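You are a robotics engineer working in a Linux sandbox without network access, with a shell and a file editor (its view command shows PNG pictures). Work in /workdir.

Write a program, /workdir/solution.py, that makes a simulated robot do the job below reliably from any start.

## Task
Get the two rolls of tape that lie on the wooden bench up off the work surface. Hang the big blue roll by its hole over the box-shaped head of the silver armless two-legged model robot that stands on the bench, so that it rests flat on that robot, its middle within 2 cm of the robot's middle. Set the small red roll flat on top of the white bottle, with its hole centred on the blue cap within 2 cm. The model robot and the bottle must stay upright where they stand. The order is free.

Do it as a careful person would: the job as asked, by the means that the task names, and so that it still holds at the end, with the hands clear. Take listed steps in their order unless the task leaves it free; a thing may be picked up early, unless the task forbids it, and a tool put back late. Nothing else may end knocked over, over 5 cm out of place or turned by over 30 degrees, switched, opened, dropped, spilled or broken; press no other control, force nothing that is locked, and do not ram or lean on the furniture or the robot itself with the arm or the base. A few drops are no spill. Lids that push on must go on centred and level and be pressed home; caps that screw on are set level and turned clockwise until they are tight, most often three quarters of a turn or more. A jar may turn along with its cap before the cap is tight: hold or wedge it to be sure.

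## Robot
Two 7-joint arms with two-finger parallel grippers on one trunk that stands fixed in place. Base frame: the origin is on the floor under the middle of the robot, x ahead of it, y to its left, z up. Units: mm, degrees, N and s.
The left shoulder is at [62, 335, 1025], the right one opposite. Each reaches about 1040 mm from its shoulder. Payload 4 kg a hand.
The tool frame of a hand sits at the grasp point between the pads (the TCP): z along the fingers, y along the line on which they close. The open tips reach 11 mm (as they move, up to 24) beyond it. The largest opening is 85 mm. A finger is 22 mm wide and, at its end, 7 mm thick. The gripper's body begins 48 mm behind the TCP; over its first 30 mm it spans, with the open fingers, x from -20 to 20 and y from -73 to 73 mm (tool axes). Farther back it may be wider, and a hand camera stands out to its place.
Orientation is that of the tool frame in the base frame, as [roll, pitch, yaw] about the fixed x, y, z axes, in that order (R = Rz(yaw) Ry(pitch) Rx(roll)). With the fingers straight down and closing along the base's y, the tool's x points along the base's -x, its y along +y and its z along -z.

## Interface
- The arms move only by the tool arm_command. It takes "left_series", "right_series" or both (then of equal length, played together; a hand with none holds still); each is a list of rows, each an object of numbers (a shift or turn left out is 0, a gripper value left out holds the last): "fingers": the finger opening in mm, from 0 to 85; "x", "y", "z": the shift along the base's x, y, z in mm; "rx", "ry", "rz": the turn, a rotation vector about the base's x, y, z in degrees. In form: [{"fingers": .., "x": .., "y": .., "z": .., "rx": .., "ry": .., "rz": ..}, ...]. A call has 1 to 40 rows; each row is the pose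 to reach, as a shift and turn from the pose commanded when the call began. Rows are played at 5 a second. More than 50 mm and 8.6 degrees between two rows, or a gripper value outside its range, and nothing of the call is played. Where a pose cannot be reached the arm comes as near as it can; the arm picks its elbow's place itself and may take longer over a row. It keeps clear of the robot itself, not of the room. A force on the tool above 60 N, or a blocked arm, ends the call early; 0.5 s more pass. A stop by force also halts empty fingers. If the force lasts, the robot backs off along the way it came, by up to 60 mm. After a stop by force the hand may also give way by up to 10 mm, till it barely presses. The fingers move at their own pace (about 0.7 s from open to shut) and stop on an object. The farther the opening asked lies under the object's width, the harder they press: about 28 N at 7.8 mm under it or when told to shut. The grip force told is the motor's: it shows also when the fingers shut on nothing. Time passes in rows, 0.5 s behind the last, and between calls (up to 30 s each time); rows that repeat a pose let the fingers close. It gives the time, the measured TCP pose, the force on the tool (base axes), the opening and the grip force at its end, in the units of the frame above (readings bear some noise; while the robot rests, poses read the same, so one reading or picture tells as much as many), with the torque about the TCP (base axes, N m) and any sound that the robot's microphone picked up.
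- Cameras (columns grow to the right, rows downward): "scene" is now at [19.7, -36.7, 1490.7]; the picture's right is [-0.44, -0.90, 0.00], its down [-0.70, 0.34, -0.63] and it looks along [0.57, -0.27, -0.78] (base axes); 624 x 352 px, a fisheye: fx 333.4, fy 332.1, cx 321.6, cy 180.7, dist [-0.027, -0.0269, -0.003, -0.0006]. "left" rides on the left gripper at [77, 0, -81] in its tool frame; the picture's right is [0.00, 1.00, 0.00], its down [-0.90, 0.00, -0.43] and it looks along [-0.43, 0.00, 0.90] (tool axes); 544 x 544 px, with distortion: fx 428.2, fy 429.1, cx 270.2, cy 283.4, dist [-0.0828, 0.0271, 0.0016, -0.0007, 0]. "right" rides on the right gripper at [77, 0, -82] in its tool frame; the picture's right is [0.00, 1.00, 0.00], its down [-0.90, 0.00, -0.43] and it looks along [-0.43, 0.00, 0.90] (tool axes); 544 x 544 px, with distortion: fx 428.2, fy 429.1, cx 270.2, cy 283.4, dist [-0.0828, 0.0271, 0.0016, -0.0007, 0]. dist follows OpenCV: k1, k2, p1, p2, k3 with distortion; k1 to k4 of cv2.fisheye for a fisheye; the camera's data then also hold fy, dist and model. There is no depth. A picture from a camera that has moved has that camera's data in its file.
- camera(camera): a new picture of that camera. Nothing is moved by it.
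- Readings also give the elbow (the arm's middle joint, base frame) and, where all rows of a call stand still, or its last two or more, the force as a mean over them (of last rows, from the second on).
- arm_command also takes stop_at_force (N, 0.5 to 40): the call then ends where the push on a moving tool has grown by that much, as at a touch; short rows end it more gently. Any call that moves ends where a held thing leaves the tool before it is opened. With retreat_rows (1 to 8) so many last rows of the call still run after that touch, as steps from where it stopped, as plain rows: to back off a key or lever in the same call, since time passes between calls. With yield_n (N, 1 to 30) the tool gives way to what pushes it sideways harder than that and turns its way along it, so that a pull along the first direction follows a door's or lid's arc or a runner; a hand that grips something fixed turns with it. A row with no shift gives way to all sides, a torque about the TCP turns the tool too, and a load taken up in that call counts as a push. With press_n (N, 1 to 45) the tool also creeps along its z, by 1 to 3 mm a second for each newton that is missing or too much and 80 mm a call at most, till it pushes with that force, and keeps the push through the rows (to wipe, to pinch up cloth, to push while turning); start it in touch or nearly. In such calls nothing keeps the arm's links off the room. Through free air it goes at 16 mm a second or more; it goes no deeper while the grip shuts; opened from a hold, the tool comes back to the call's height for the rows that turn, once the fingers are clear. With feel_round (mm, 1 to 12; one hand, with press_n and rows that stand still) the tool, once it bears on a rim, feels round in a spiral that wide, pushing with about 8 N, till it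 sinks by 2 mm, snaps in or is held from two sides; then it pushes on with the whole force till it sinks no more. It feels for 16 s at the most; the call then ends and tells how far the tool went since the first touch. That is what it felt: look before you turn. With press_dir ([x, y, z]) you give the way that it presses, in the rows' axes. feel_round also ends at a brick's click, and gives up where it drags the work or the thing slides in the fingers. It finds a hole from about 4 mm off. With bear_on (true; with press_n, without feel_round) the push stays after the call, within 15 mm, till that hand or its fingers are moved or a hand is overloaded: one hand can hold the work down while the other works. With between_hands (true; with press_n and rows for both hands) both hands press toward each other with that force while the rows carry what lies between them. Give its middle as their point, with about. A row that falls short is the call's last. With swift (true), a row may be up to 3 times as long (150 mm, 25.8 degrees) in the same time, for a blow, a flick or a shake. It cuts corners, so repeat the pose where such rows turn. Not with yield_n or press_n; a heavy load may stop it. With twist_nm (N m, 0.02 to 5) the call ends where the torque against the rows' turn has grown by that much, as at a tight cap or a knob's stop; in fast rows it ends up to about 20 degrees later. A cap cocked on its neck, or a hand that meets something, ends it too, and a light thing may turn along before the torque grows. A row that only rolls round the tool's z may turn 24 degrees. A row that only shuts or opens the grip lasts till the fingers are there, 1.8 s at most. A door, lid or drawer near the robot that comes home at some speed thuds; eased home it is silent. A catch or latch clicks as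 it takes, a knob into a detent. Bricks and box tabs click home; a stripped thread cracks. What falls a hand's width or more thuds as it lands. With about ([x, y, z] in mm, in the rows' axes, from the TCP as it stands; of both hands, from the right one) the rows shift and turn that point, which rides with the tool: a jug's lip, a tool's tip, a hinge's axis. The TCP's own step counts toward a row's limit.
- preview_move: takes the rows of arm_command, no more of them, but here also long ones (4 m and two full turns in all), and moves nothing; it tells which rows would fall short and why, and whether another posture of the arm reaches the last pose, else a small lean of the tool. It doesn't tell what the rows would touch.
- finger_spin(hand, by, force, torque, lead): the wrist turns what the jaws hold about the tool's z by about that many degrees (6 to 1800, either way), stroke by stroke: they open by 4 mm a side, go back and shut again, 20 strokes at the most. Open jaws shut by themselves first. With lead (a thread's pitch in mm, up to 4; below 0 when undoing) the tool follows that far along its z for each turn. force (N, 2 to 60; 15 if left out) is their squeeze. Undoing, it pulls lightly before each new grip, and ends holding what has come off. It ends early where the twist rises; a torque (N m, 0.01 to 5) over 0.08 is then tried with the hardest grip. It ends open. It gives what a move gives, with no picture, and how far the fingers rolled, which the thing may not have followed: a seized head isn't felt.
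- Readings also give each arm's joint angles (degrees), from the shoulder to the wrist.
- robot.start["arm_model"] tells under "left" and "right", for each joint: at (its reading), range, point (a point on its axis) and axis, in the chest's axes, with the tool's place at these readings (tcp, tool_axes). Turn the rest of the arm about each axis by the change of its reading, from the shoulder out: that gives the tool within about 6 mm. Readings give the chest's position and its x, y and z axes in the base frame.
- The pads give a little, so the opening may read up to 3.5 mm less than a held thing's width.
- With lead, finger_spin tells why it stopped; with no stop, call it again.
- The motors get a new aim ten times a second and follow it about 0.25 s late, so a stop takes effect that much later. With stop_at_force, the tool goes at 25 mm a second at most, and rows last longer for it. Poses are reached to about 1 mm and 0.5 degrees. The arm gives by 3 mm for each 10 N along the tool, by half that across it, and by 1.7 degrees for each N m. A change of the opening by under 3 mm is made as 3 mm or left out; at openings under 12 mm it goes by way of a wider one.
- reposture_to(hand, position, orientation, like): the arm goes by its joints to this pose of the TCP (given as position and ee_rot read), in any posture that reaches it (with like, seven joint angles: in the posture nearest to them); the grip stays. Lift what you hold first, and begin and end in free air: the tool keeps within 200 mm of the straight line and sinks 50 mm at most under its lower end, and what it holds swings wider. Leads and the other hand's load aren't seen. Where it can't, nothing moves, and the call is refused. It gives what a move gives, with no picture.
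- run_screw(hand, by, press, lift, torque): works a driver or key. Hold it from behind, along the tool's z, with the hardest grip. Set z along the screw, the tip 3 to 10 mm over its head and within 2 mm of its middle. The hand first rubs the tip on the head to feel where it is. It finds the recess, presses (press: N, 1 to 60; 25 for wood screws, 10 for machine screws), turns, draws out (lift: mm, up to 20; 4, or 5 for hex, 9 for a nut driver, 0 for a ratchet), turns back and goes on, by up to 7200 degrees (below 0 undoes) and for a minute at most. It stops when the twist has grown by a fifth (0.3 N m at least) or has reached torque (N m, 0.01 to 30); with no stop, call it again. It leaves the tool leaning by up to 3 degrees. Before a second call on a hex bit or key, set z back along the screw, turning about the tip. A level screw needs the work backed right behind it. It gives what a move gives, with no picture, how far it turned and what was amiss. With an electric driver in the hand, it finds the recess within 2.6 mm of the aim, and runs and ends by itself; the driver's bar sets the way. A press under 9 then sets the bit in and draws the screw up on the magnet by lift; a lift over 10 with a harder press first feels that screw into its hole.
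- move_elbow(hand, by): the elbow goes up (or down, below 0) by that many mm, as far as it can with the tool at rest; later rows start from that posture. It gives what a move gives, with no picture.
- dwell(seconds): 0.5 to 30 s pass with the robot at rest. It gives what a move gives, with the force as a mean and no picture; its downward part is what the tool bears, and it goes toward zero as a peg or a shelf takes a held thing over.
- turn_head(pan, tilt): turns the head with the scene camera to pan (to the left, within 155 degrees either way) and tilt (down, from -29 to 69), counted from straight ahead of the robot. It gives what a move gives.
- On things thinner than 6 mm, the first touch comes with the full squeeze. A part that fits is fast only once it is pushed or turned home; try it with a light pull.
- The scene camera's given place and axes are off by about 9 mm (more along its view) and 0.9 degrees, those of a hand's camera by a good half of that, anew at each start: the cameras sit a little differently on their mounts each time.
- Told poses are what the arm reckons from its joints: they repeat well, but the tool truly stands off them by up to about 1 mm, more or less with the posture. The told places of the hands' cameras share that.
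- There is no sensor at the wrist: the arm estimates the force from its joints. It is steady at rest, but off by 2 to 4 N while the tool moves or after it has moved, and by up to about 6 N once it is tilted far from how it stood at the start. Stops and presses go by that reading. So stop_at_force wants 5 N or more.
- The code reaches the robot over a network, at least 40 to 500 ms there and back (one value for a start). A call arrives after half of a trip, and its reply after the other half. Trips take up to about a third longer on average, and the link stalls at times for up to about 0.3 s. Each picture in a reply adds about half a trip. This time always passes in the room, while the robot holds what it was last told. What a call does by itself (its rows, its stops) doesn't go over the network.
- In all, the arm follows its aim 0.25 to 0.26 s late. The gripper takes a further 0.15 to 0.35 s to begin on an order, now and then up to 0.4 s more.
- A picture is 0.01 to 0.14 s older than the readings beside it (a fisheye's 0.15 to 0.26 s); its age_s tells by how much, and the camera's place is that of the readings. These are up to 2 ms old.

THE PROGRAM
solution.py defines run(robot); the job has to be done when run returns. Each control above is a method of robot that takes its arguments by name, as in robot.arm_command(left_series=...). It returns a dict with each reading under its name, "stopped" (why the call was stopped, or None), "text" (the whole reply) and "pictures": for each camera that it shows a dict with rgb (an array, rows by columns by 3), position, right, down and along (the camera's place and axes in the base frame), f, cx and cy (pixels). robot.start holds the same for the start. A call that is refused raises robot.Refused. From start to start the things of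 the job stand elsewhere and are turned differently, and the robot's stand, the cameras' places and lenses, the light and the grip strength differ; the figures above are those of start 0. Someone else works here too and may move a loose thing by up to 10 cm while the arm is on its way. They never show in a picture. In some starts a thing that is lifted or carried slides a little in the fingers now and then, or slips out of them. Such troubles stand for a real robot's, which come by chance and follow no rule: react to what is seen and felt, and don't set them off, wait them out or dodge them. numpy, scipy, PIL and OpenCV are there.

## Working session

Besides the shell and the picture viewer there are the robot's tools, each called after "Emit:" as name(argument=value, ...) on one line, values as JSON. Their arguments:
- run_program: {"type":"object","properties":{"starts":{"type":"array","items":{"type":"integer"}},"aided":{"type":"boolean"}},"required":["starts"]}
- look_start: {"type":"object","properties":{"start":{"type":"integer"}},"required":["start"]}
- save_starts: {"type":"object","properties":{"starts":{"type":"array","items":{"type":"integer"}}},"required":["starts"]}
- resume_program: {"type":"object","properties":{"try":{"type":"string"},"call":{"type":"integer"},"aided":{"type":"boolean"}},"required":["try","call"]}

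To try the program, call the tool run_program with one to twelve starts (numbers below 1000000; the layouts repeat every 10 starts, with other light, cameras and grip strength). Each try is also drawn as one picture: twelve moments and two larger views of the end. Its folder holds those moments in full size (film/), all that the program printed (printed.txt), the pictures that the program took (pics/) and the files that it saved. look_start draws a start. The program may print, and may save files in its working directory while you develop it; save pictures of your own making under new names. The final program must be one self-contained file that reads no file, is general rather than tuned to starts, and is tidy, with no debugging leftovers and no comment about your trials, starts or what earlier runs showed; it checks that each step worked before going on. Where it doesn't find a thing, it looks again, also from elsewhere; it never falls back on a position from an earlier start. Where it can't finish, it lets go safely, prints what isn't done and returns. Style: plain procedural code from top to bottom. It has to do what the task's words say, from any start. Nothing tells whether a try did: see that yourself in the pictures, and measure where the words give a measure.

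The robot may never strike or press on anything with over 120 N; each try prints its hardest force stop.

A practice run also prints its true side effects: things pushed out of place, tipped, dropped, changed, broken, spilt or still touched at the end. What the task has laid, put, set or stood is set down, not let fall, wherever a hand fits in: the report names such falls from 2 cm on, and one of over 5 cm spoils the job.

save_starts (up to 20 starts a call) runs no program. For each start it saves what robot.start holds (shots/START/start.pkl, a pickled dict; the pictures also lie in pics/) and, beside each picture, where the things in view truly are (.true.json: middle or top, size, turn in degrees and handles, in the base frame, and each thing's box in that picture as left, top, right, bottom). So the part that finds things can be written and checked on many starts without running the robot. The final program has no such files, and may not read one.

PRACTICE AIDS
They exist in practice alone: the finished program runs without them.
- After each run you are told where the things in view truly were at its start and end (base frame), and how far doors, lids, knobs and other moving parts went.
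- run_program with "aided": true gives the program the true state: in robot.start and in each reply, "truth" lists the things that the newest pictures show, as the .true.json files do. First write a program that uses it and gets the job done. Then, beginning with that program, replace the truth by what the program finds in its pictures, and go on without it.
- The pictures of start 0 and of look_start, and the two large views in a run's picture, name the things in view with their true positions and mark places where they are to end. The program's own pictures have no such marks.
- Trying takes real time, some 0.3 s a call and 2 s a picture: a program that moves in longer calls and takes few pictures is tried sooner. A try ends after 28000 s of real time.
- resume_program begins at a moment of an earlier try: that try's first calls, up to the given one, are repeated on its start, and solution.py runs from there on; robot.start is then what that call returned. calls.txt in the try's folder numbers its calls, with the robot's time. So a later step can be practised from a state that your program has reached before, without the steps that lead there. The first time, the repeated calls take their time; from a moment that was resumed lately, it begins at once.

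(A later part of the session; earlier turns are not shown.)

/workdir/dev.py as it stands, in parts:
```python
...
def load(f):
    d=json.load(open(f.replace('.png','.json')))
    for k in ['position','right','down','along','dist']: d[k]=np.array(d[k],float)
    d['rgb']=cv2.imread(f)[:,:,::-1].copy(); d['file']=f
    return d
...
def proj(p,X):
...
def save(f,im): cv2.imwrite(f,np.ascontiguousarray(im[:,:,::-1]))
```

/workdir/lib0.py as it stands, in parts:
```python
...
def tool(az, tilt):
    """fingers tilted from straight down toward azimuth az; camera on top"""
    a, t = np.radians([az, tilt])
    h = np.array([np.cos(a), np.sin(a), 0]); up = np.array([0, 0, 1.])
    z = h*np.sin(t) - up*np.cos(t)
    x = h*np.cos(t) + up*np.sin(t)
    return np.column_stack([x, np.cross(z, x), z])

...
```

View /workdir/v/a.png

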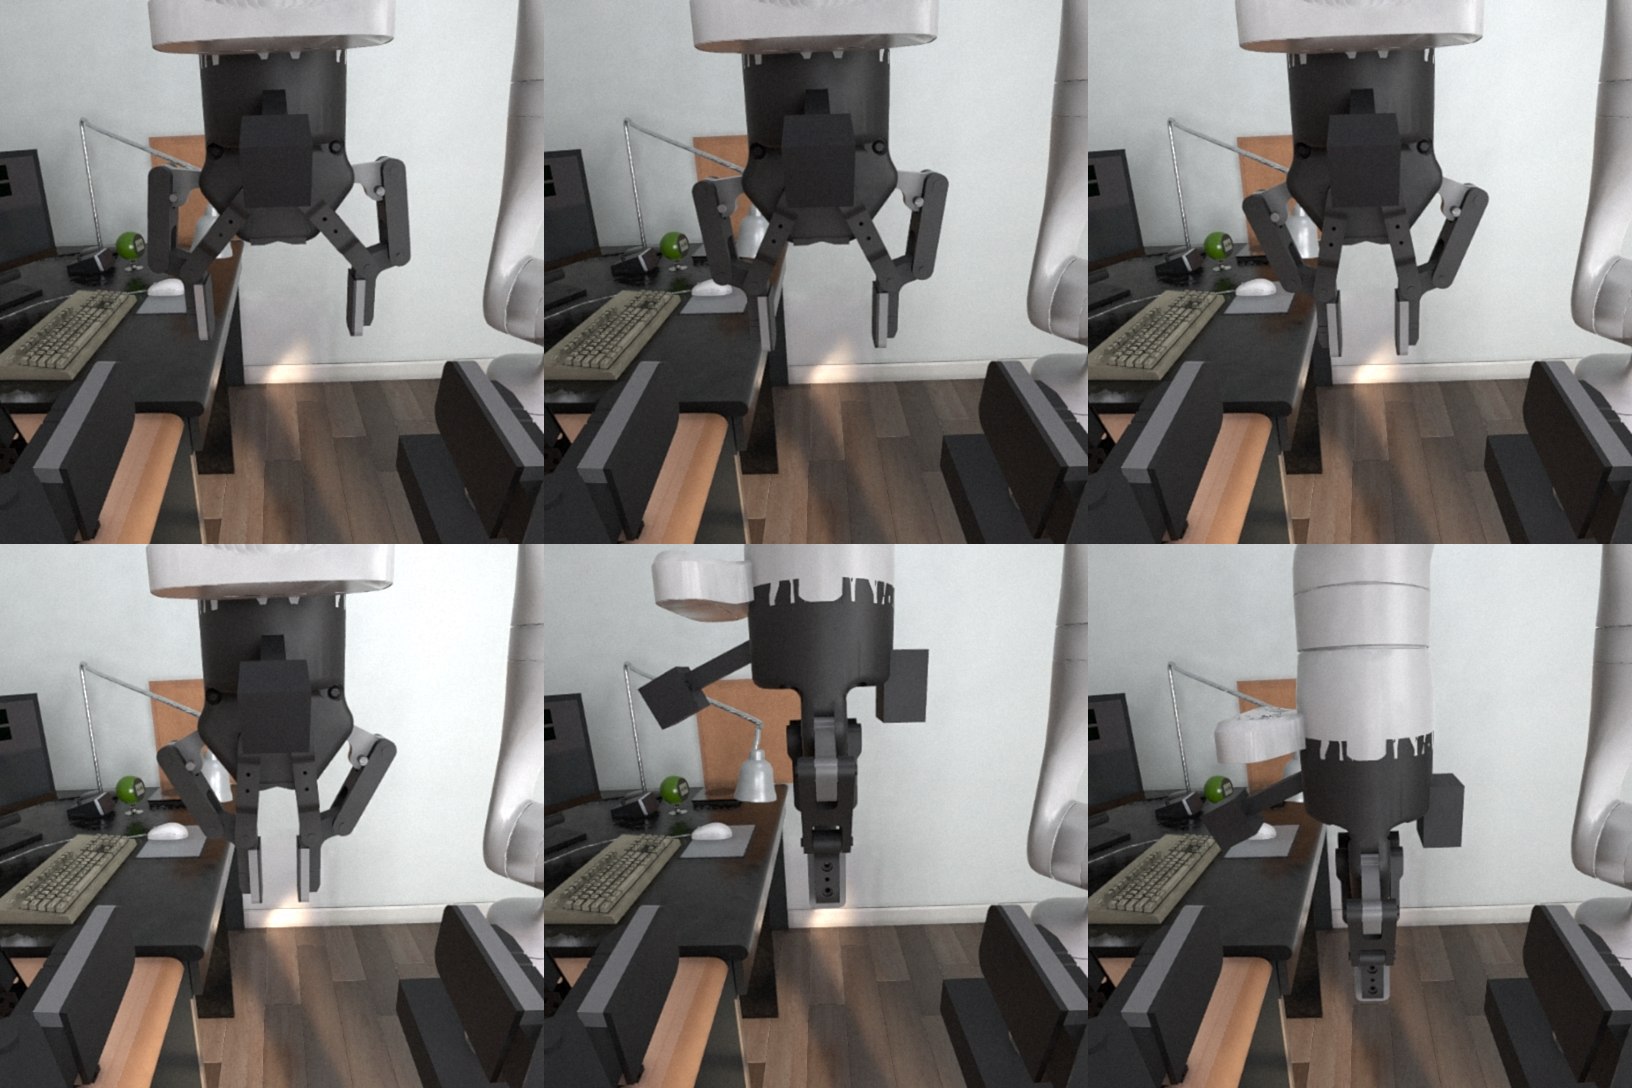

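```bash
cd /workdir; python3 - <<'E'
from dev import *
from lib0 import tool
def plane(p,o,u,v,lo,hi,res):
    a=np.arange(lo[0],hi[0],res);b=np.arange(lo[1],hi[1],res)
    X=np.array(o)+a[None,:,None]*u+b[:,None,None]*v
    uv=proj(p,X).astype(np.float32);im=cv2.remap(p['rgb'],uv[...,0],uv[...,1],cv2.INTER_CUBIC)
    im=(255*(im/255.)**.55).astype(np.uint8)
    for k in range(int(np.ceil(lo[0]/10))*10,hi[0],10):
        x=int((k-lo[0])/res);im[:,x]=im[:,x]*.5+np.array([127,0,0] if k%50==0 else [0,100,0]);cv2.putText(im,str(k),(x+1,10),0,.3,(255,255,0))
    for k in range(int(np.ceil(lo[1]/10))*10,hi[1],10):
        y=int((k-lo[1])/res);im[y]=im[y]*.5+np.array([127,0,0] if k%50==0 else [0,100,0]);cv2.putText(im,str(k),(0,y),0,.3,(255,255,0))
    return im
R=tool(90,0)
a=plane(load('runs/005_start11/pics/019_left.png'),np.array([351.2,-148.8,1099.2])+R[:,0]*8,R[:,1],R[:,2],(-80,-100),(80,35),.16)
R=tool(0,0)
b=plane(load('runs/005_start11/pics/023_left.png'),[349.4,-150.2,1100.4],R[:,0],R[:,2],(-70,-180),(110,35),.255)
h=min(len(a),len(b));save('v/a.png',np.hstack([a[:h],b[:h]]))
E
```

```text
(no output)
```

View /workdir/v/a.png

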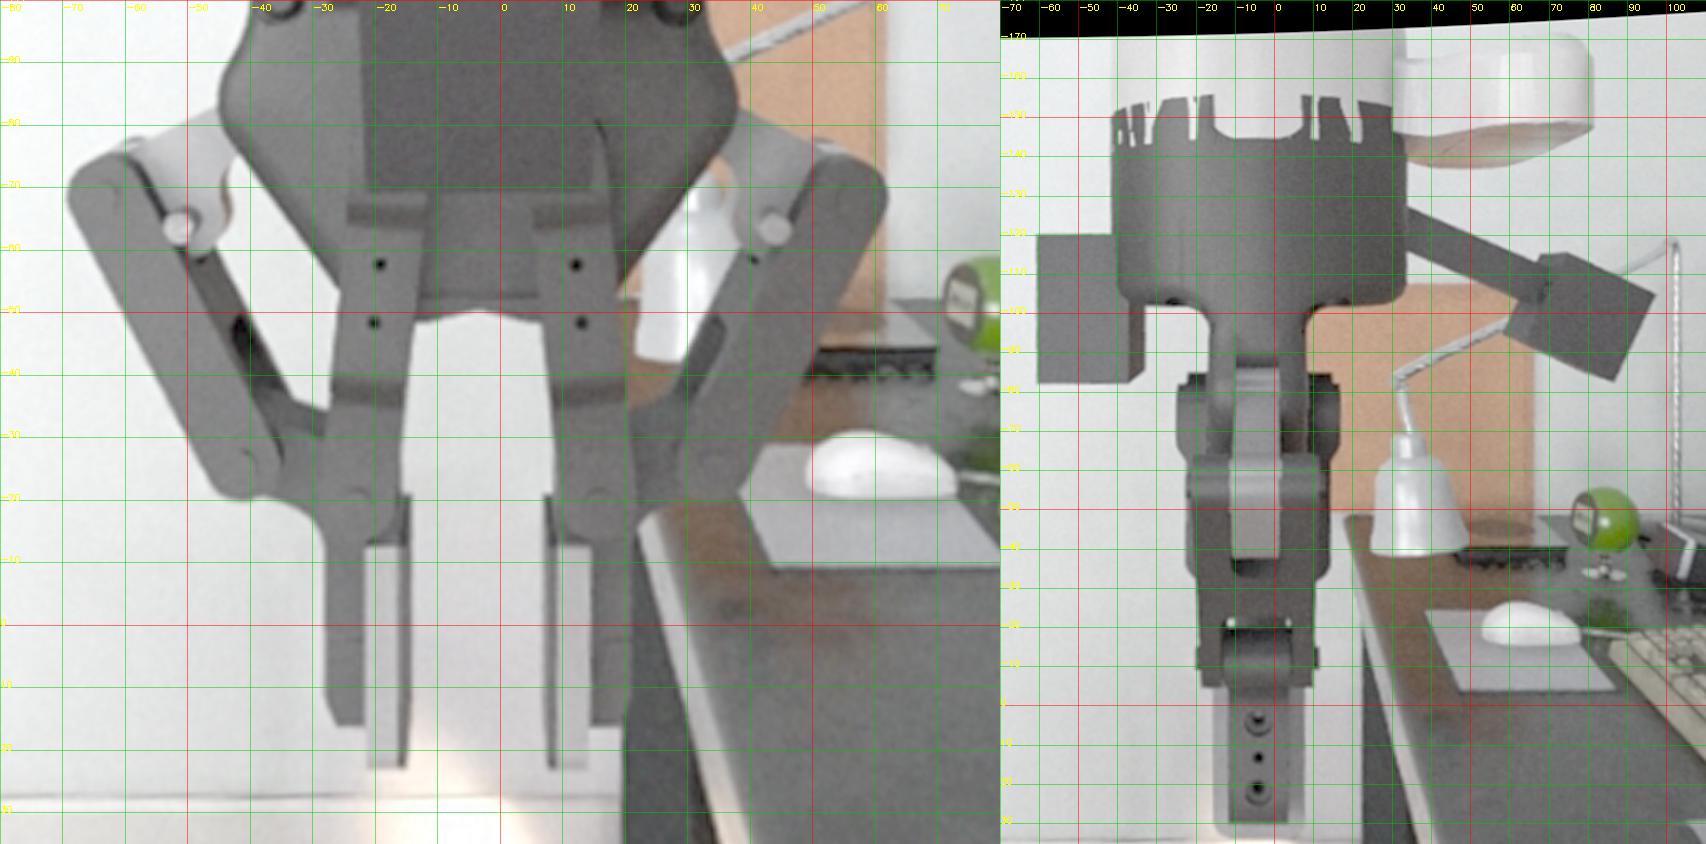

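```bash
cd /workdir; cat > lib1.py <<'E'
import numpy as np, cv2, pickle, time
from scipy.spatial.transform import Rotation as Rot
UP = np.array([0, 0, 1.])
def rot_of(r, hand='right'):
    return Rot.from_euler('xyz', r[hand + '_ee_rot'], degrees=True).as_matrix()

def tool(az, tilt):
    a, t = np.radians([az, tilt])
    h = np.array([np.cos(a), np.sin(a), 0]); up = np.array([0, 0, 1.])
    z = h*np.sin(t) - up*np.cos(t)
    x = h*np.cos(t) + up*np.sin(t)
    return np.column_stack([x, np.cross(z, x), z])

def rows_to(p0, R0, p1, R1, step=40, astep=7, fingers=None):
    rv = Rot.from_matrix(R1 @ R0.T).as_rotvec(degrees=True)
    d = np.array(p1, float) - p0
    n = int(max(1, np.ceil(np.linalg.norm(d)/step), np.ceil(np.linalg.norm(rv)/astep)))
    rows = []
    for k in range(1, n+1):
        s = k/n
        row = dict(zip(['x','y','z','rx','ry','rz'], map(float, np.r_[d*s, rv*s])))
        if fingers is not None: row['fingers'] = fingers
        rows.append(row)
    return rows

def go(robot, st, p1, R1, hand='right', force=None, **kw):
    r = st['r']
    p0, R0 = st.get(hand) or (np.array(r[hand+'_position']), rot_of(r, hand))
    rows = rows_to(p0, R0, p1, R1, **kw)
    st['r'] = r = robot.arm_command(**{hand+'_series': rows}, **({'stop_at_force': force} if force else {}))
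    st[hand] = None if r['stopped'] else (np.array(p1, float), R1)
    print('go', np.round(p1,1), 'err', np.round(np.array(r[hand+'_position'])-p1,1), round(np.degrees(Rot.from_matrix(rot_of(r,hand)@R1.T).magnitude()),1), r[hand+'_joint angles'], r[hand+'_ft_force'], r[hand+'_opening'], r['stopped'], r['time'])
    return r

def grip(robot, st, f):
    st['r'] = r = robot.arm_command(right_series=[{'fingers': f}]*2)
    print('grip', f, r['right_opening'], r['right_gripper_force'], r['right_ft_force'], r['stopped'])

def look_pose(target, az, pitch, dist):
    R = tool(az, pitch + 25.4)
    along = R @ np.array([-0.43, 0, 0.903])
    cam = np.array(target) - along*dist
    return cam - R @ np.array([77, 0, -82.]), R
def bearing(p):
    return np.degrees(np.arctan2(p[1]+335, p[0]-62))
def snap(robot, st, tag, cam='right'):
    r = robot.camera(camera=cam)
    st.setdefault('log', []).append((tag, r['pictures'][cam], r.get('truth'), {k: v for k, v in st['r'].items() if k.startswith('right')}))
    for t in r.get('truth', []):
        st['T'][t['name']] = t
    print('   ', tag, [(t['name'][:9], t['centre'], t.get('tilt', t.get('now'))) for t in r.get('truth', []) if t['name'] in ('masking tape', 'insulating tape', 'alcohol bottle', 'linkage robot', 'linkage robot head')])
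    pickle.dump(st['log'], open('log.pkl', 'wb'))
E
cat lib1.py > solution.py; cat >> solution.py <<'E'

def run(robot):
    st = {'r': robot.start}
    r = robot.start
    T = st['T'] = {t['name']: t for t in r['truth']}
    robot.turn_head(pan=0, tilt=45)
    r = go(robot, st, [200, 300, 1250], rot_of(r, 'left'), 'left')
    go(robot, st, [400, -150, 1220], tool(80, 10))
    go(robot, st, [440, -150, 1220], tool(10, 40))
    for y in [-220, -160, -100, -40]:
        go(robot, st, [450, y, 1220], tool(10, 62)); snap(robot, st, 'survey')
    red = np.array(T['insulating tape']['centre']); az = bearing(red); R = tool(az, 45)
    h = np.array([np.cos(np.radians(az)), np.sin(np.radians(az)), 0])
    tcp = np.r_[red[:2], 743.] - 3*h
    go(robot, st, tcp + [-40, -20, 200], R, fingers=80); snap(robot, st, 'red far')
    go(robot, st, tcp + [0, 0, 50], R); snap(robot, st, 'red near')
    go(robot, st, tcp, R, step=10, force=10); snap(robot, st, 'red at')
    grip(robot, st, 50); snap(robot, st, 'red gripped')
    go(robot, st, tcp + [0, 0, 160], R, step=20); snap(robot, st, 'red held')
    off = (np.array(T['insulating tape']['centre']) - (tcp + [0, 0, 160])) @ R
    print('off', off)
    cap = np.r_[T['alcohol bottle']['centre'][:2], 871.]
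    R = tool(bearing(cap), 45)
    tcp = cap + UP*9.5 - R @ off
    go(robot, st, tcp + R[:, 1]*0 - [40, 30, -40], R, step=20); snap(robot, st, 'cap far')
    go(robot, st, tcp + UP*20, R, step=20); snap(robot, st, 'cap 20')
    go(robot, st, tcp + UP*6, R, step=5); snap(robot, st, 'cap 6')
    go(robot, st, tcp - UP*10, R, step=3, force=5); snap(robot, st, 'cap -10')
    r = go(robot, st, tcp - UP*35, R, step=2, force=5); snap(robot, st, 'cap down')
    grip(robot, st, 80); snap(robot, st, 'cap released')
    p = np.array(r['right_position'])
    go(robot, st, p + UP*50, R, step=10); snap(robot, st, 'cap clear')
    go(robot, st, *look_pose(cap, bearing(cap), 60, 220)); snap(robot, st, 'cap side')
    # blue
    blue = np.array(T['masking tape']['centre']); az = bearing(blue); R = tool(az, 45)
    h = np.array([np.cos(np.radians(az)), np.sin(np.radians(az)), 0]); left = np.cross(UP, h)
    side = -1
    tcp = np.r_[blue[:2], 748.] + side*left*44.5 - 5*h
    go(robot, st, [520, -100, 1000], R, fingers=45)
    go(robot, st, tcp + [-40, 40, 180], R); snap(robot, st, 'blue far')
    go(robot, st, tcp + [0, 0, 50], R); snap(robot, st, 'blue near')
    go(robot, st, tcp, R, step=10, force=10); snap(robot, st, 'blue at')
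    grip(robot, st, 5); snap(robot, st, 'blue gripped')
    go(robot, st, tcp + [0, 0, 30], R, step=10); snap(robot, st, 'blue held')
    off = (np.array(T['masking tape']['centre']) - (tcp + [0, 0, 30])) @ R
    print('off', off)
    go(robot, st, tcp + [-60, -20, 80], R, step=20)
    go(robot, st, tcp + [-60, -20, 430], R, step=30); snap(robot, st, 'blue high')
    head = np.r_[T['linkage robot head']['centre'][:2], 1070.]
    az = (T['linkage robot']['yaw'] + 17 + 25) % 90 - 25
    R = tool(az, 45); h = np.array([np.cos(np.radians(az)), np.sin(np.radians(az)), 0]); left = np.cross(UP, h)
    tcp = head + side*left*8 + UP*12.5 - R @ off
    go(robot, st, tcp + UP*80 - h*90 - side*left*30, R, step=20); snap(robot, st, 'head far')
    go(robot, st, tcp + UP*55, R, step=20); snap(robot, st, 'head 55')
    for z in [30, 15, 8, 2]:
        go(robot, st, tcp + UP*z, R, step=3, force=6); snap(robot, st, 'head %d' % z)
    grip(robot, st, st['r']['right_opening'] + 8); snap(robot, st, 'released')
    go(robot, st, tcp + UP*50, R, step=5); snap(robot, st, 'clear')
    go(robot, st, *look_pose(head, az, 50, 280)); snap(robot, st, 'side')
E
```

```text
(no output)
```

Emit:
run_program(starts=[0], aided=true)

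```text
start 0: the program ran to its end; ended at 80 s after 70 calls; force stops 0; side effects: none; picture: runs/006_start0/film.png
truly, at the start (base frame, mm): masking tape middle [705.0, -142.0, 732.0], turned -91.0 degrees; linkage robot middle [752.0, -17.0, 897.0], turned 85.0 degrees; insulating tape middle [578.0, -21.0, 729.0], turned -83.0 degrees; alcohol bottle middle [670.0, 120.0, 794.0], turned -90.0 degrees; stilt robot head middle [426.0, 294.0, 1104.0], turned to -0.0 degrees (shut -60.0, open 60.0); stilt robot left arm middle [324.0, 318.0, 1051.0], turned to -0.0 degrees (shut 0.0, open 100.0); stilt robot middle [426.0, 290.0, 934.0], turned -90.0 degrees; black robot left arm middle [691.0, -383.0, 1095.0], turned to -0.0 degrees (shut 0.0, open 100.0); linkage robot head middle [755.0, -18.0, 1091.0], turned to 0.0 degrees (shut -60.0, open 60.0)
truly, at the end (base frame, mm): masking tape middle [669.0, -154.0, 732.0], turned -92.0 degrees; linkage robot middle [752.0, -17.0, 897.0], turned 85.0 degrees; insulating tape middle [670.0, 120.0, 851.0], turned -77.0 degrees; alcohol bottle middle [670.0, 120.0, 794.0], turned -90.0 degrees; linkage robot head middle [755.0, -18.0, 1091.0], turned to 0.0 degrees (shut -60.0, open 60.0); stilt robot left arm middle [324.0, 318.0, 1051.0], turned to -0.0 degrees (shut 0.0, open 100.0); stilt robot head middle [426.0, 294.0, 1104.0], turned to -0.0 degrees (shut -60.0, open 60.0); lid middle [670.0, 120.0, 863.0], turned -90.0 degrees; black robot left arm middle [691.0, -383.0, 1095.0], turned to -0.0 degrees (shut 0.0, open 100.0); stilt robot middle [426.0, 290.0, 934.0], turned -90.0 degrees; black robot head middle [795.0, -367.0, 1147.0], turned to -0.0 degrees (shut -60.0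, open 60.0); black robot right arm middle [898.0, -346.0, 1095.0], turned to -0.0 degrees (shut 0.0, open 100.0); black robot middle [777.0, -369.0, 930.0], turned -90.0 degrees
truly, parts that move: stilt robot head turns from -60 (shut) to 60 (open) degrees: -0 at the start, -0 to -0 on the way, -0 at the end; stilt robot left arm turns from 0 (shut) to 100 (open) degrees: -0 at the start, -0 to -0 on the way, -0 at the end; black robot left arm turns from 0 (shut) to 100 (open) degrees: -0 at the start, -0 to -0 on the way, -0 at the end; linkage robot head turns from -60 (shut) to 60 (open) degrees: 0 at the start, 0 to 0 on the way, 0 at the end; black robot head turns from -60 (shut) to 60 (open) degrees: -0 at the start, -0 to -0 on the way, -0 at the end; low e string tuning peg turns from -180 (shut) to 180 (open) degrees: 0 at the start, 0 to 0 on the way, 0 at the end; a string tuning peg turns from -180 (shut) to 180 (open) degrees: 0 at the start, 0 to 0 on the way, 0 at the end; d string tuning peg turns from -180 (shut) to 180 (open) degrees: -0 at the start, -0 to -0 on the way, -0 at the end
-17.0, 897.0], 0), ('insulatin', [670.0, 120.0, 851.0], 1), ('alcohol b', [670.0, 120.0, 794.0], 0), ('linkage r', [755.0, -18.0, 1091.0], 0.0)]
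go [ 758.9  -71.2 1127.5] err [ 0.4  0.2 -0.2] 0.1 [10.6, 33.5, -25.0, 65.2, 35.7, 43.2, -31.9] [2.0, -0.7, 2.2] 5.2 None 68.3
    head 30 [('masking t', [669.0, -154.0, 732.0], 0), ('linkage r', [752.0, -17.0, 897.0], 0), ('insulatin', [670.0, 120.0, 851.0], 1), ('alcohol b', [670.0, 120.0, 794.0], 0), ('linkage r', [755.0, -18.0, 1091.0], 0.0)]
go [ 758.9  -71.2 1112.5] err [ 0.5  0.4 -0.2] 0.0 [10.9, 33.7, -24.1, 67.4, 36.4, 40.8, -33.3] [1.6, -2.7, 1.3] 5.2 None 70.0
    head 15 [('masking t', [669.0, -154.0, 732.0], 0), ('linkage r', [752.0, -17.0, 897.0], 0), ('insulatin', [670.0, 120.0, 851.0], 1), ('alcohol b', [670.0, 120.0, 794.0], 0), ('linkage r', [755.0, -18.0, 1091.0], 0.0)]
go [ 758.9  -71.2 1105.5] err [-0.   0.   0.1] 0.1 [11.0, 33.8, -23.7, 68.4, 36.7, 39.7, -34.0] [2.1, -1.2, 1.9] 5.2 None 71.3
    head 8 [('masking t', [669.0, -154.0, 732.0], 0), ('linkage r', [752.0, -17.0, 897.0], 0), ('insulatin', [670.0, 120.0, 851.0], 1), ('alcohol b', [670.0, 120.0, 794.0], 0), ('linkage r', [755.0, -18.0, 1091.0], 0.0)]
go [ 758.9  -71.2 1099.5] err [ 0.1  0.2 -0.5] 0.1 [11.1, 34.0, -23.2, 69.3, 37.1, 38.8, -34.6] [2.1, -0.8, 2.0] 5.2 None 72.4
    head 2 [('masking t', [669.0, -154.0, 732.0], 0), ('linkage r', [752.0, -17.0, 897.0], 0), ('insulatin', [670.0, 120.0, 851.0], 1), ('alcohol b', [670.0, 120.0, 794.0], 0), ('linkage r', [755.0, -18.0, 1091.0], 0.0)]
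grip 13.2 13.3 0.0 [2.1, -0.8, 2.1] None
    released [('masking t', [669.0, -154.0, 732.0], 0), ('linkage r', [752.0, -17.0, 897.0], 0), ('insulatin', [670.0, 120.0, 851.0], 1), ('alcohol b', [670.0, 120.0, 794.0], 0), ('linkage r', [755.0, -18.0, 1091.0], 0.0)]
go [ 758.9  -71.2 1147.5] err [-0.5  0.2  0. ] 0.1 [10.0, 33.4, -27.1, 62.1, 35.7, 46.7, -30.6] [2.7, -2.1, 2.2] 13.3 None 76.7
    clear [('masking t', [669.0, -154.0, 732.0], 0), ('linkage r', [752.0, -17.0, 897.0], 0), ('insulatin', [670.0, 120.0, 851.0], 1), ('alcohol b', [670.0, 120.0, 794.0], 0), ('linkage r', [755.0, -18.0, 1091.0], 0.0)]
go [ 604.   -50.1 1155.1] err [-0.2 -0.1  0.3] 0.1 [35.4, 12.7, -6.3, 117.2, 126.2, 36.8, -139.2] [3.1, -0.7, 1.2] 13.3 None 80.0
    side [('masking t', [669.0, -154.0, 732.0], 0), ('linkage r', [752.0, -17.0, 897.0], 0), ('insulatin', [670.0, 120.0, 851.0], 1), ('alcohol b', [670.0, 120.0, 794.0], 0), ('linkage r', [755.0, -18.0, 1091.0], 0.0)]
```

```bash
cd /workdir; ls runs/006_start0; grep -v '^    ' runs/006_start0/printed.txt | cut -c1-170; grep '^    ' runs/006_start0/printed.txt | sed -e "s/('linkage r[^)]*)//g" -e "s/('alcohol[^)]*)//g" | cut -c1-150 | sed -n 5,24p
cat > sheet.py <<'E'
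import sys,pickle,cv2,numpy as np
L=pickle.load(open(sys.argv[1]+'/log.pkl','rb'));a,b=int(sys.argv[2]),int(sys.argv[3]);cols=4;s=.8
ims=[]
for k,l in list(enumerate(L))[a:b]:
    im=cv2.resize(np.ascontiguousarray(l[1]['rgb'][:,:,::-1]),(436,436),interpolation=cv2.INTER_AREA);cv2.putText(im,f'{k} {l[0]}',(5,18),0,.6,(0,255,255),1);ims.append(im)
while len(ims)%cols: ims.append(ims[0]*0)
cv2.imwrite('v/a.png',np.vstack([np.hstack(ims[i:i+cols]) for i in range(0,len(ims),cols)]))
E
python3 sheet.py runs/006_start0 2 22
```

```text
calls.txt
film
film.png
log.pkl
pics
printed.txt
solution.py
go [ 200  300 1250] err [-0.8  0.2  0.3] 0.1 [21.0, -19.7, 4.3, 83.5, 1.6, 116.1, 163.7] [0.7, 0.0, -0.3] 85.2 None 3.4
go [ 400 -150 1220] err [-0.1  0.4  0.1] 0.2 [28.2, 6.8, 9.1, 68.1, -10.1, 100.1, 58.3] [-1.2, 1.2, 1.2] 85.2 None 6.9
go [ 440 -150 1220] err [ 0.5 -0.1  0.5] 0.2 [26.4, -10.7, -8.8, 97.0, 17.2, 57.9, -30.3] [2.3, -1.8, 2.1] 85.2 None 9.7
go [ 450 -220 1220] err [-0.5  0.2  0.4] 0.1 [19.6, -24.7, -3.7, 122.0, 27.1, 24.0, -32.7] [2.7, 0.5, 2.0] 85.2 None 11.0
go [ 450 -160 1220] err [ 0.5 -0.1 -0.2] 0.3 [8.0, -20.9, -22.5, 118.6, 31.4, 25.6, -45.2] [2.6, -1.6, 1.2] 85.2 None 12.2
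go [ 450 -100 1220] err [0.4 0.6 0.1] 0.4 [-4.2, -17.0, -42.7, 113.6, 38.3, 29.5, -58.6] [2.0, -1.2, 0.6] 85.2 None 13.3
go [ 450  -40 1220] err [-0.2 -0.4  0.8] 0.4 [-11.7, -8.9, -63.8, 107.3, 53.5, 40.3, -76.6] [2.8, -1.2, 2.1] 85.2 None 14.3
go [535.4 -42.6 943. ] err [-0.5  0.4 -0.8] 0.3 [-9.8, 34.0, -57.0, 121.6, 113.9, 29.0, -103.1] [2.4, 0.4, 1.7] 80.0 None 16.8
go [575.4 -22.6 793. ] err [-0.   0.1 -0.2] 0.3 [-3.9, 61.9, -52.1, 118.2, 141.4, 46.6, -114.9] [2.3, -1.6, 1.4] 80.3 None 18.4
go [575.4 -22.6 743. ] err [-0.  -0.  -0.6] 0.3 [-3.4, 70.1, -50.6, 117.3, 148.5, 51.3, -116.6] [2.2, -1.6, 0.7] 80.0 None 21.1
grip 50 61.6 28.3 [1.9, -1.4, 0.8] None
go [575.4 -22.6 903. ] err [-0.2  0.5  0.7] 0.2 [-5.4, 43.4, -53.7, 115.9, 119.8, 32.7, -103.7] [2.6, -0.3, 0.8] 61.6 None 25.2
off [-6.70348408 -0.85426249 11.68129223]
go [627.7  87.2 933.5] err [ 0.2  0.1 -0.8] 0.3 [7.6, 47.1, -48.5, 94.2, 94.6, 28.3, -75.2] [2.4, 0.1, -0.3] 61.6 None 27.3
go [667.7 117.2 913.5] err [-0.1  0.1 -0.4] 0.2 [11.1, 53.5, -47.3, 84.0, 90.3, 29.3, -67.0] [2.0, -1.3, 1.3] 61.6 None 28.7
go [667.7 117.2 899.5] err [0.4 0.3 0.1] 0.2 [11.7, 54.4, -46.0, 84.5, 93.2, 28.2, -70.1] [1.4, -1.8, 0.5] 61.6 None 30.1
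go [667.7 117.2 883.5] err [-0.5  0.1 -0.4] 0.2 [12.2, 55.4, -44.6, 85.3, 97.3, 27.3, -74.3] [2.4, -1.1, 0.7] 61.6 None 31.9
go [667.7 117.2 858.5] err [-0.4  0.9  6.8] 0.2 [12.8, 56.9, -43.5, 85.8, 101.7, 26.8, -78.5] [1.4, -2.2, 2.5] 61.6 stopped in row 13 (right hand): the force on the tool 
grip 80 80.3 0.1 [1.7, -1.3, 1.9] None
go [667.3 118.1 915.3] err [ 0.   0.3 -0.4] 0.2 [11.7, 53.0, -46.4, 83.9, 89.3, 28.6, -66.6] [1.4, -2.3, 0.8] 80.3 None 38.6
go [578.   51.2 897.9] err [ 1.   0.3 -0.9] 0.4 [56.9, 63.6, 28.2, 126.1, -4.0, -89.4, -25.2] [3.6, -1.1, 1.9] 80.3 None 44.2
go [ 520 -100 1000] err [ 0.3  0.5 -0.8] 0.2 [73.5, 12.9, 47.8, 124.8, 0.5, 2.5, -14.1] [1.6, -1.6, 0.2] 45.6 None 46.8
go [ 673.  -146.1  928. ] err [-0.1  0.8  0.3] 0.2 [17.5, 30.9, 1.2, 108.2, 8.6, -4.0, -8.8] [1.9, -1.5, 0.4] 45.6 None 49.3
go [ 713.  -186.1  798. ] err [ 0.5  0.7 -0.4] 0.2 [11.7, 48.9, 2.2, 105.7, 16.7, -20.2, -12.3] [1.7, -0.7, 2.5] 45.6 None 50.9
go [ 713.  -186.1  748. ] err [0.7 1.1 0.2] 0.2 [12.8, 55.4, 3.7, 105.0, 14.8, -25.9, -11.2] [1.3, -1.8, 1.9] 45.6 None 53.6
grip 5 20.8 27.7 [1.5, -1.3, 2.0] None
go [ 713.  -186.1  778. ] err [0.6 0.6 0.5] 0.2 [12.1, 51.3, 2.7, 105.5, 15.7, -22.3, -11.5] [2.9, -0.9, 0.6] 20.8 None 57.3
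off [ -5.51327261 -44.8828162   15.69993082]
go [ 653.  -206.1  828. ] err [ 1.2  0.3 -0.4] 0.1 [10.7, 41.3, 2.6, 117.9, 16.4, -24.7, -10.5] [2.2, -1.0, 1.3] 5.2 stopped in row 5 (right hand): the held thing left th
go [ 653.  -206.1 1178. ] err [-0.6  0.1  0.2] 0.3 [-20.2, 13.7, -37.6, 85.9, 9.4, 38.5, -1.4] [2.6, -1.3, 1.8] 5.2 None 61.8
go [ 664.7  -60.6 1177.5] err [-0.2 -0.3 -0.5] 0.1 [11.6, 21.3, -27.5, 75.2, 35.0, 46.8, -37.2] [1.4, -2.0, 2.9] 5.2 None 64.2
go [ 758.9  -71.2 1152.5] err [ 0.4 -0.1  0.2] 0.1 [10.4, 33.3, -26.4, 61.0, 34.5, 47.5, -29.6] [1.7, -1.4, 1.1] 5.2 None 65.9
go [ 758.9  -71.2 1127.5] err [ 0.4  0.2 -0.2] 0.1 [10.6, 33.5, -25.0, 65.2, 35.7, 43.2, -31.9] [2.0, -0.7, 2.2] 5.2 None 68.3
go [ 758.9  -71.2 1112.5] err [ 0.5  0.4 -0.2] 0.0 [10.9, 33.7, -24.1, 67.4, 36.4, 40.8, -33.3] [1.6, -2.7, 1.3] 5.2 None 70.0
go [ 758.9  -71.2 1105.5] err [-0.   0.   0.1] 0.1 [11.0, 33.8, -23.7, 68.4, 36.7, 39.7, -34.0] [2.1, -1.2, 1.9] 5.2 None 71.3
go [ 758.9  -71.2 1099.5] err [ 0.1  0.2 -0.5] 0.1 [11.1, 34.0, -23.2, 69.3, 37.1, 38.8, -34.6] [2.1, -0.8, 2.0] 5.2 None 72.4
grip 13.2 13.3 0.0 [2.1, -0.8, 2.1] None
go [ 758.9  -71.2 1147.5] err [-0.5  0.2  0. ] 0.1 [10.0, 33.4, -27.1, 62.1, 35.7, 46.7, -30.6] [2.7, -2.1, 2.2] 13.3 None 76.7
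go [ 604.   -50.1 1155.1] err [-0.2 -0.1  0.3] 0.1 [35.4, 12.7, -6.3, 117.2, 126.2, 36.8, -139.2] [3.1, -0.7, 1.2] 13.3 None 80.0
    red far [('masking t', [705.0, -142.0, 732.0], 0), , ('insulatin', [578.0, -21.0, 729.0], 0), , ]
    red near [('masking t', [705.0, -142.0, 732.0], 0), , ('insulatin', [578.0, -21.0, 729.0], 0), , ]
    red at [('masking t', [705.0, -142.0, 732.0], 0), , ('insulatin', [578.0, -21.0, 729.0], 0), , ]
    red gripped [('masking t', [705.0, -142.0, 732.0], 0), , ('insulatin', [578.0, -21.0, 729.0], 0), , ]
    red held [('masking t', [705.0, -142.0, 732.0], 0), , ('insulatin', [578.0, -20.0, 890.0], 0), , ]
    cap far [('masking t', [705.0, -142.0, 732.0], 0), , ('insulatin', [630.0, 89.0, 919.0], 0), , ]
    cap 20 [('masking t', [705.0, -142.0, 732.0], 0), , ('insulatin', [670.0, 119.0, 899.0], 0), , ]
    cap 6 [('masking t', [705.0, -142.0, 732.0], 0), , ('insulatin', [671.0, 119.0, 886.0], 0), , ]
    cap -10 [('masking t', [705.0, -142.0, 732.0], 0), , ('insulatin', [670.0, 119.0, 869.0], 0), , ]
    cap down [('masking t', [705.0, -142.0, 732.0], 0), , ('insulatin', [670.0, 120.0, 851.0], 0), , ]
    cap released [('masking t', [705.0, -142.0, 732.0], 0), , ('insulatin', [670.0, 120.0, 851.0], 1), , ]
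    cap clear [('masking t', [705.0, -142.0, 732.0], 0), , ('insulatin', [670.0, 120.0, 851.0], 1), , ]
    cap side [('masking t', [705.0, -142.0, 732.0], 0), , ('insulatin', [670.0, 120.0, 851.0], 1), , ]
    blue far [('masking t', [705.0, -142.0, 732.0], 0), , ('insulatin', [670.0, 120.0, 851.0], 1), , ]
    blue near [('masking t', [705.0, -142.0, 732.0], 0), , ('insulatin', [670.0, 120.0, 851.0], 1), , ]
    blue at [('masking t', [705.0, -142.0, 732.0], 0), , ('insulatin', [670.0, 120.0, 851.0], 1), , ]
    blue gripped [('masking t', [706.0, -142.0, 733.0], 0), , ('insulatin', [670.0, 120.0, 851.0], 1), , ]
    blue held [('masking t', [707.0, -141.0, 763.0], 0), , ('insulatin', [670.0, 120.0, 851.0], 1), , ]
    blue high [('masking t', [669.0, -154.0, 732.0], 0), , ('insulatin', [670.0, 120.0, 851.0], 1), , ]
    head far [('masking t', [669.0, -154.0, 732.0], 0), , ('insulatin', [670.0, 120.0, 851.0], 1), , ]
```

View /workdir/v/a.png

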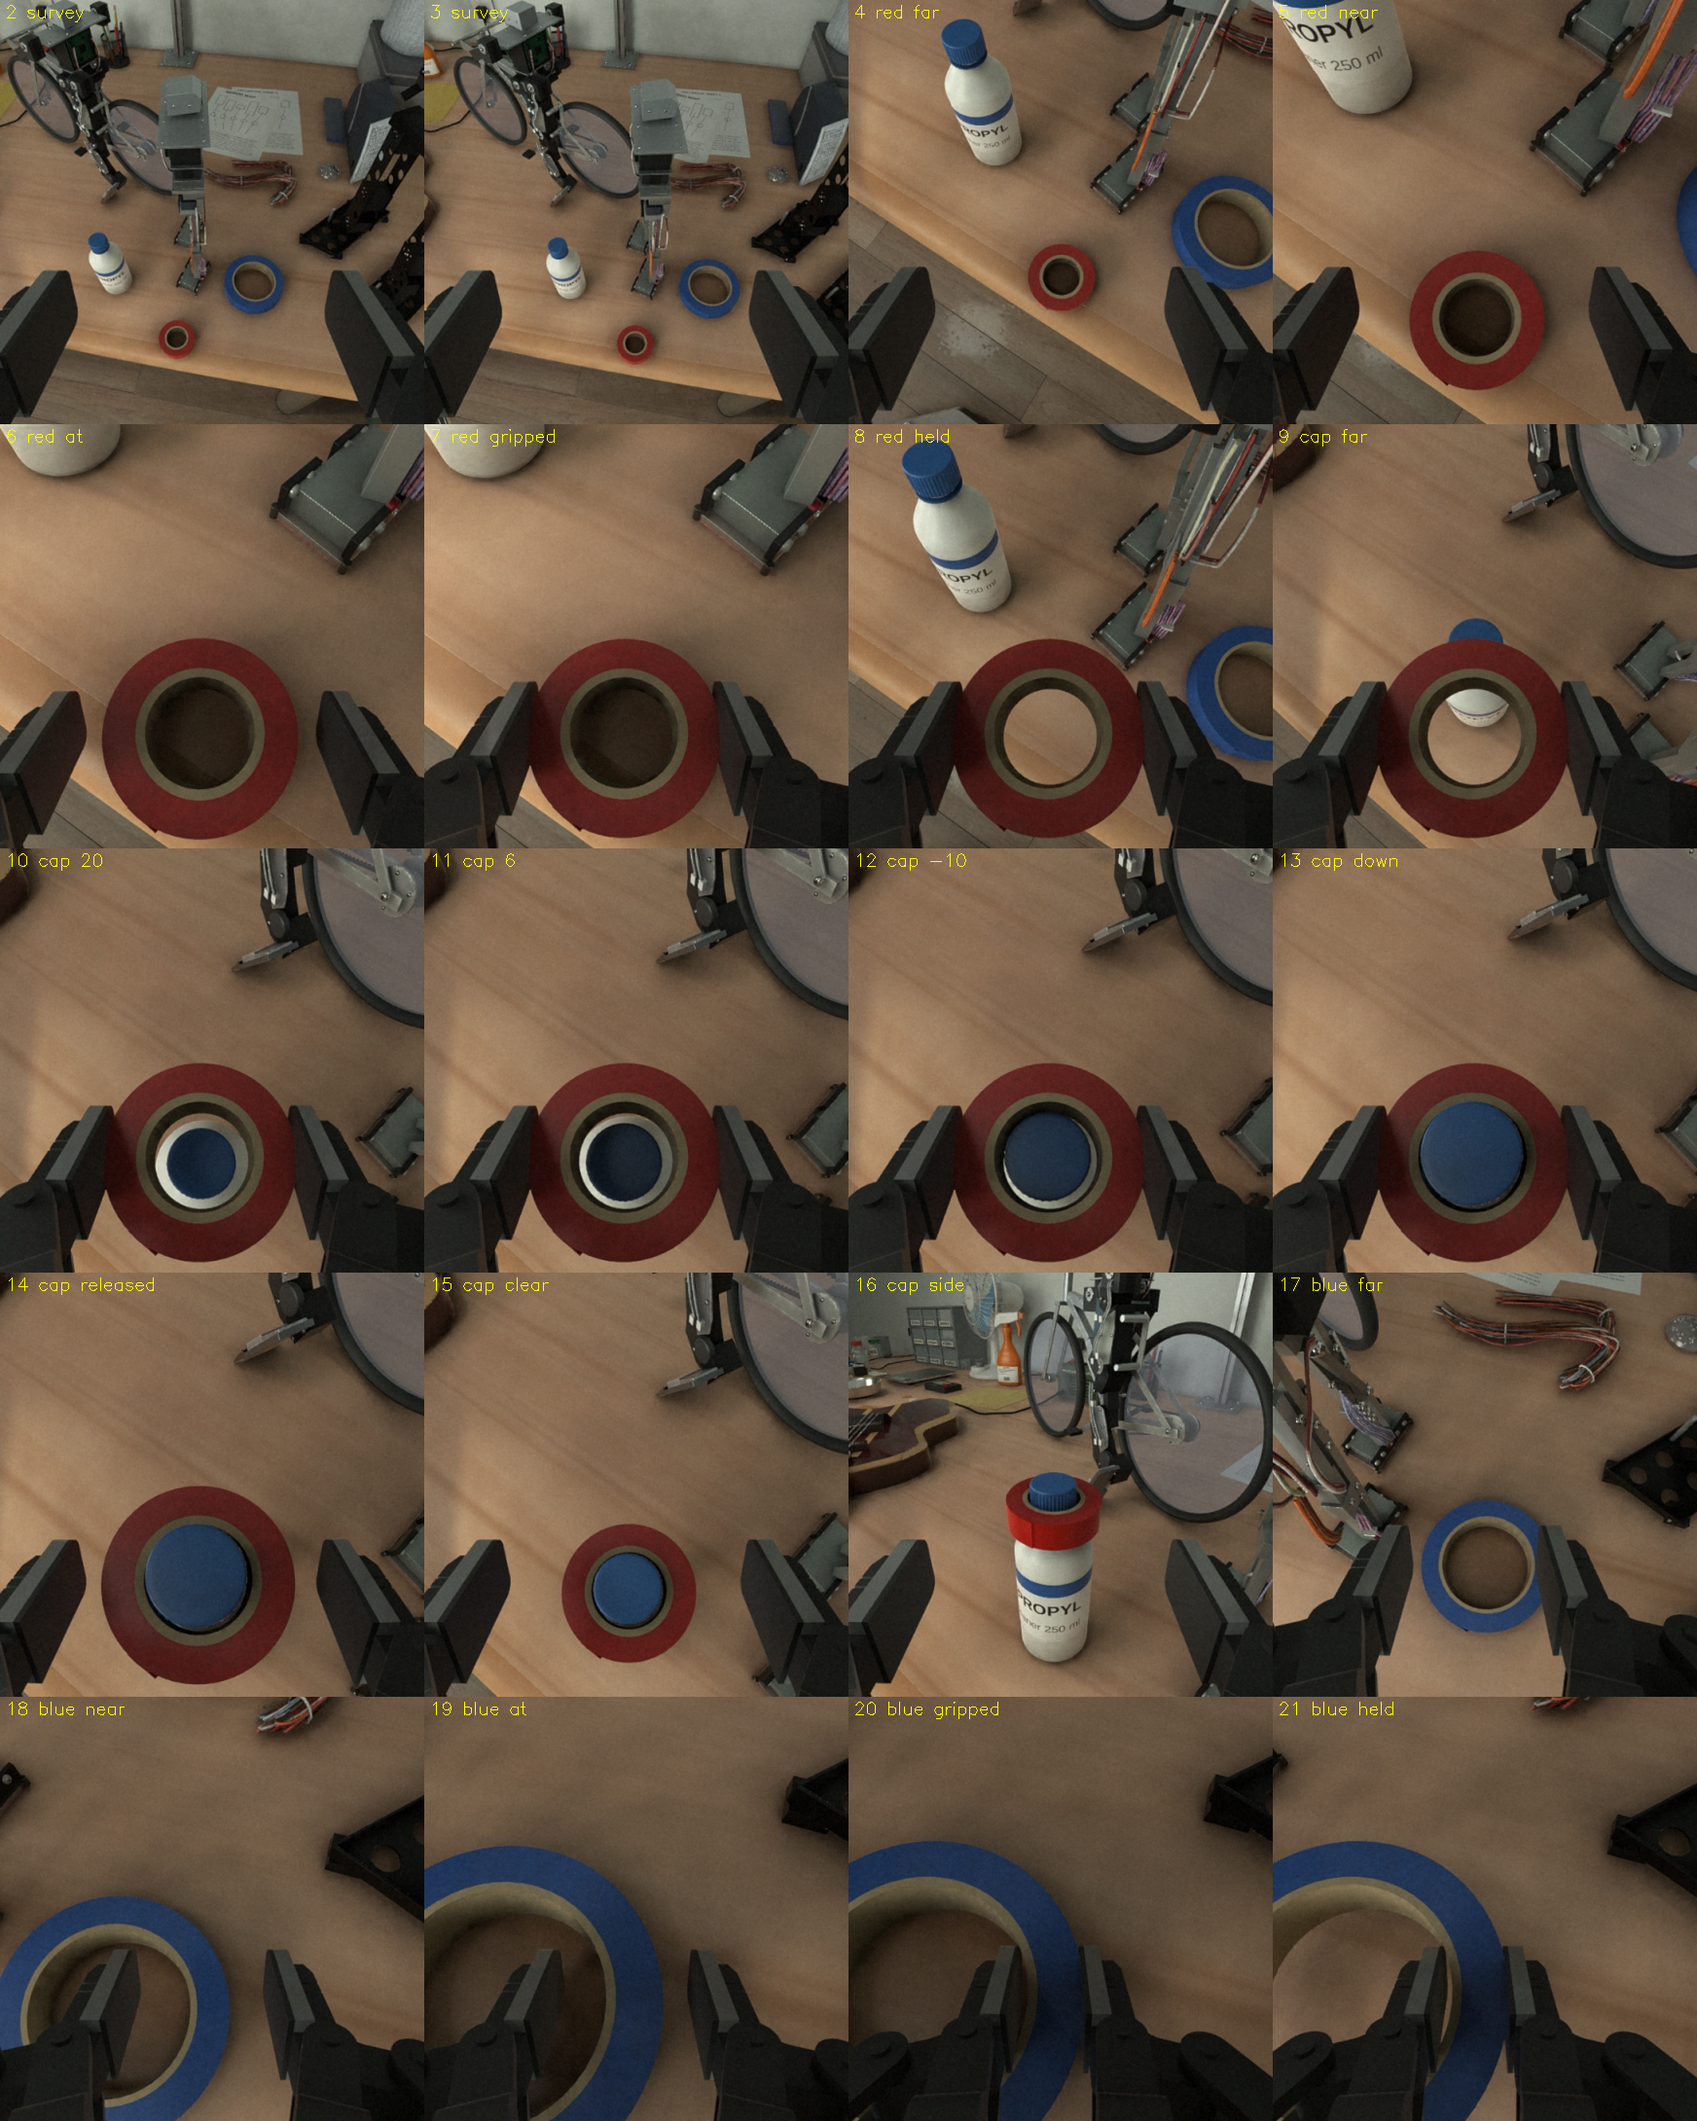

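```bash
cd /workdir; grep stopped runs/006_start0/printed.txt | cut -c140-; python3 - <<'E'
s=open('solution.py').read()
a=s.index("    red = np.array(T['insul");b=s.index("    # blue")
s=s[:a]+s[b:]
s=s.replace("    go(robot, st, tcp + [-60, -20, 80], R, step=20)\n","    print(go(robot, st, tcp + [-60, -20, 80], R, step=20)['text'][:400])\n")
open('solution.py','w').write(s)
E
```

```text
t hand): the force on the tool changed by as much as was asked; the commanded pose now lies on the row's line, as far along as the tool got 35.2
t hand): the held thing left the tool; the commanded pose is now the measured one 58.8
```

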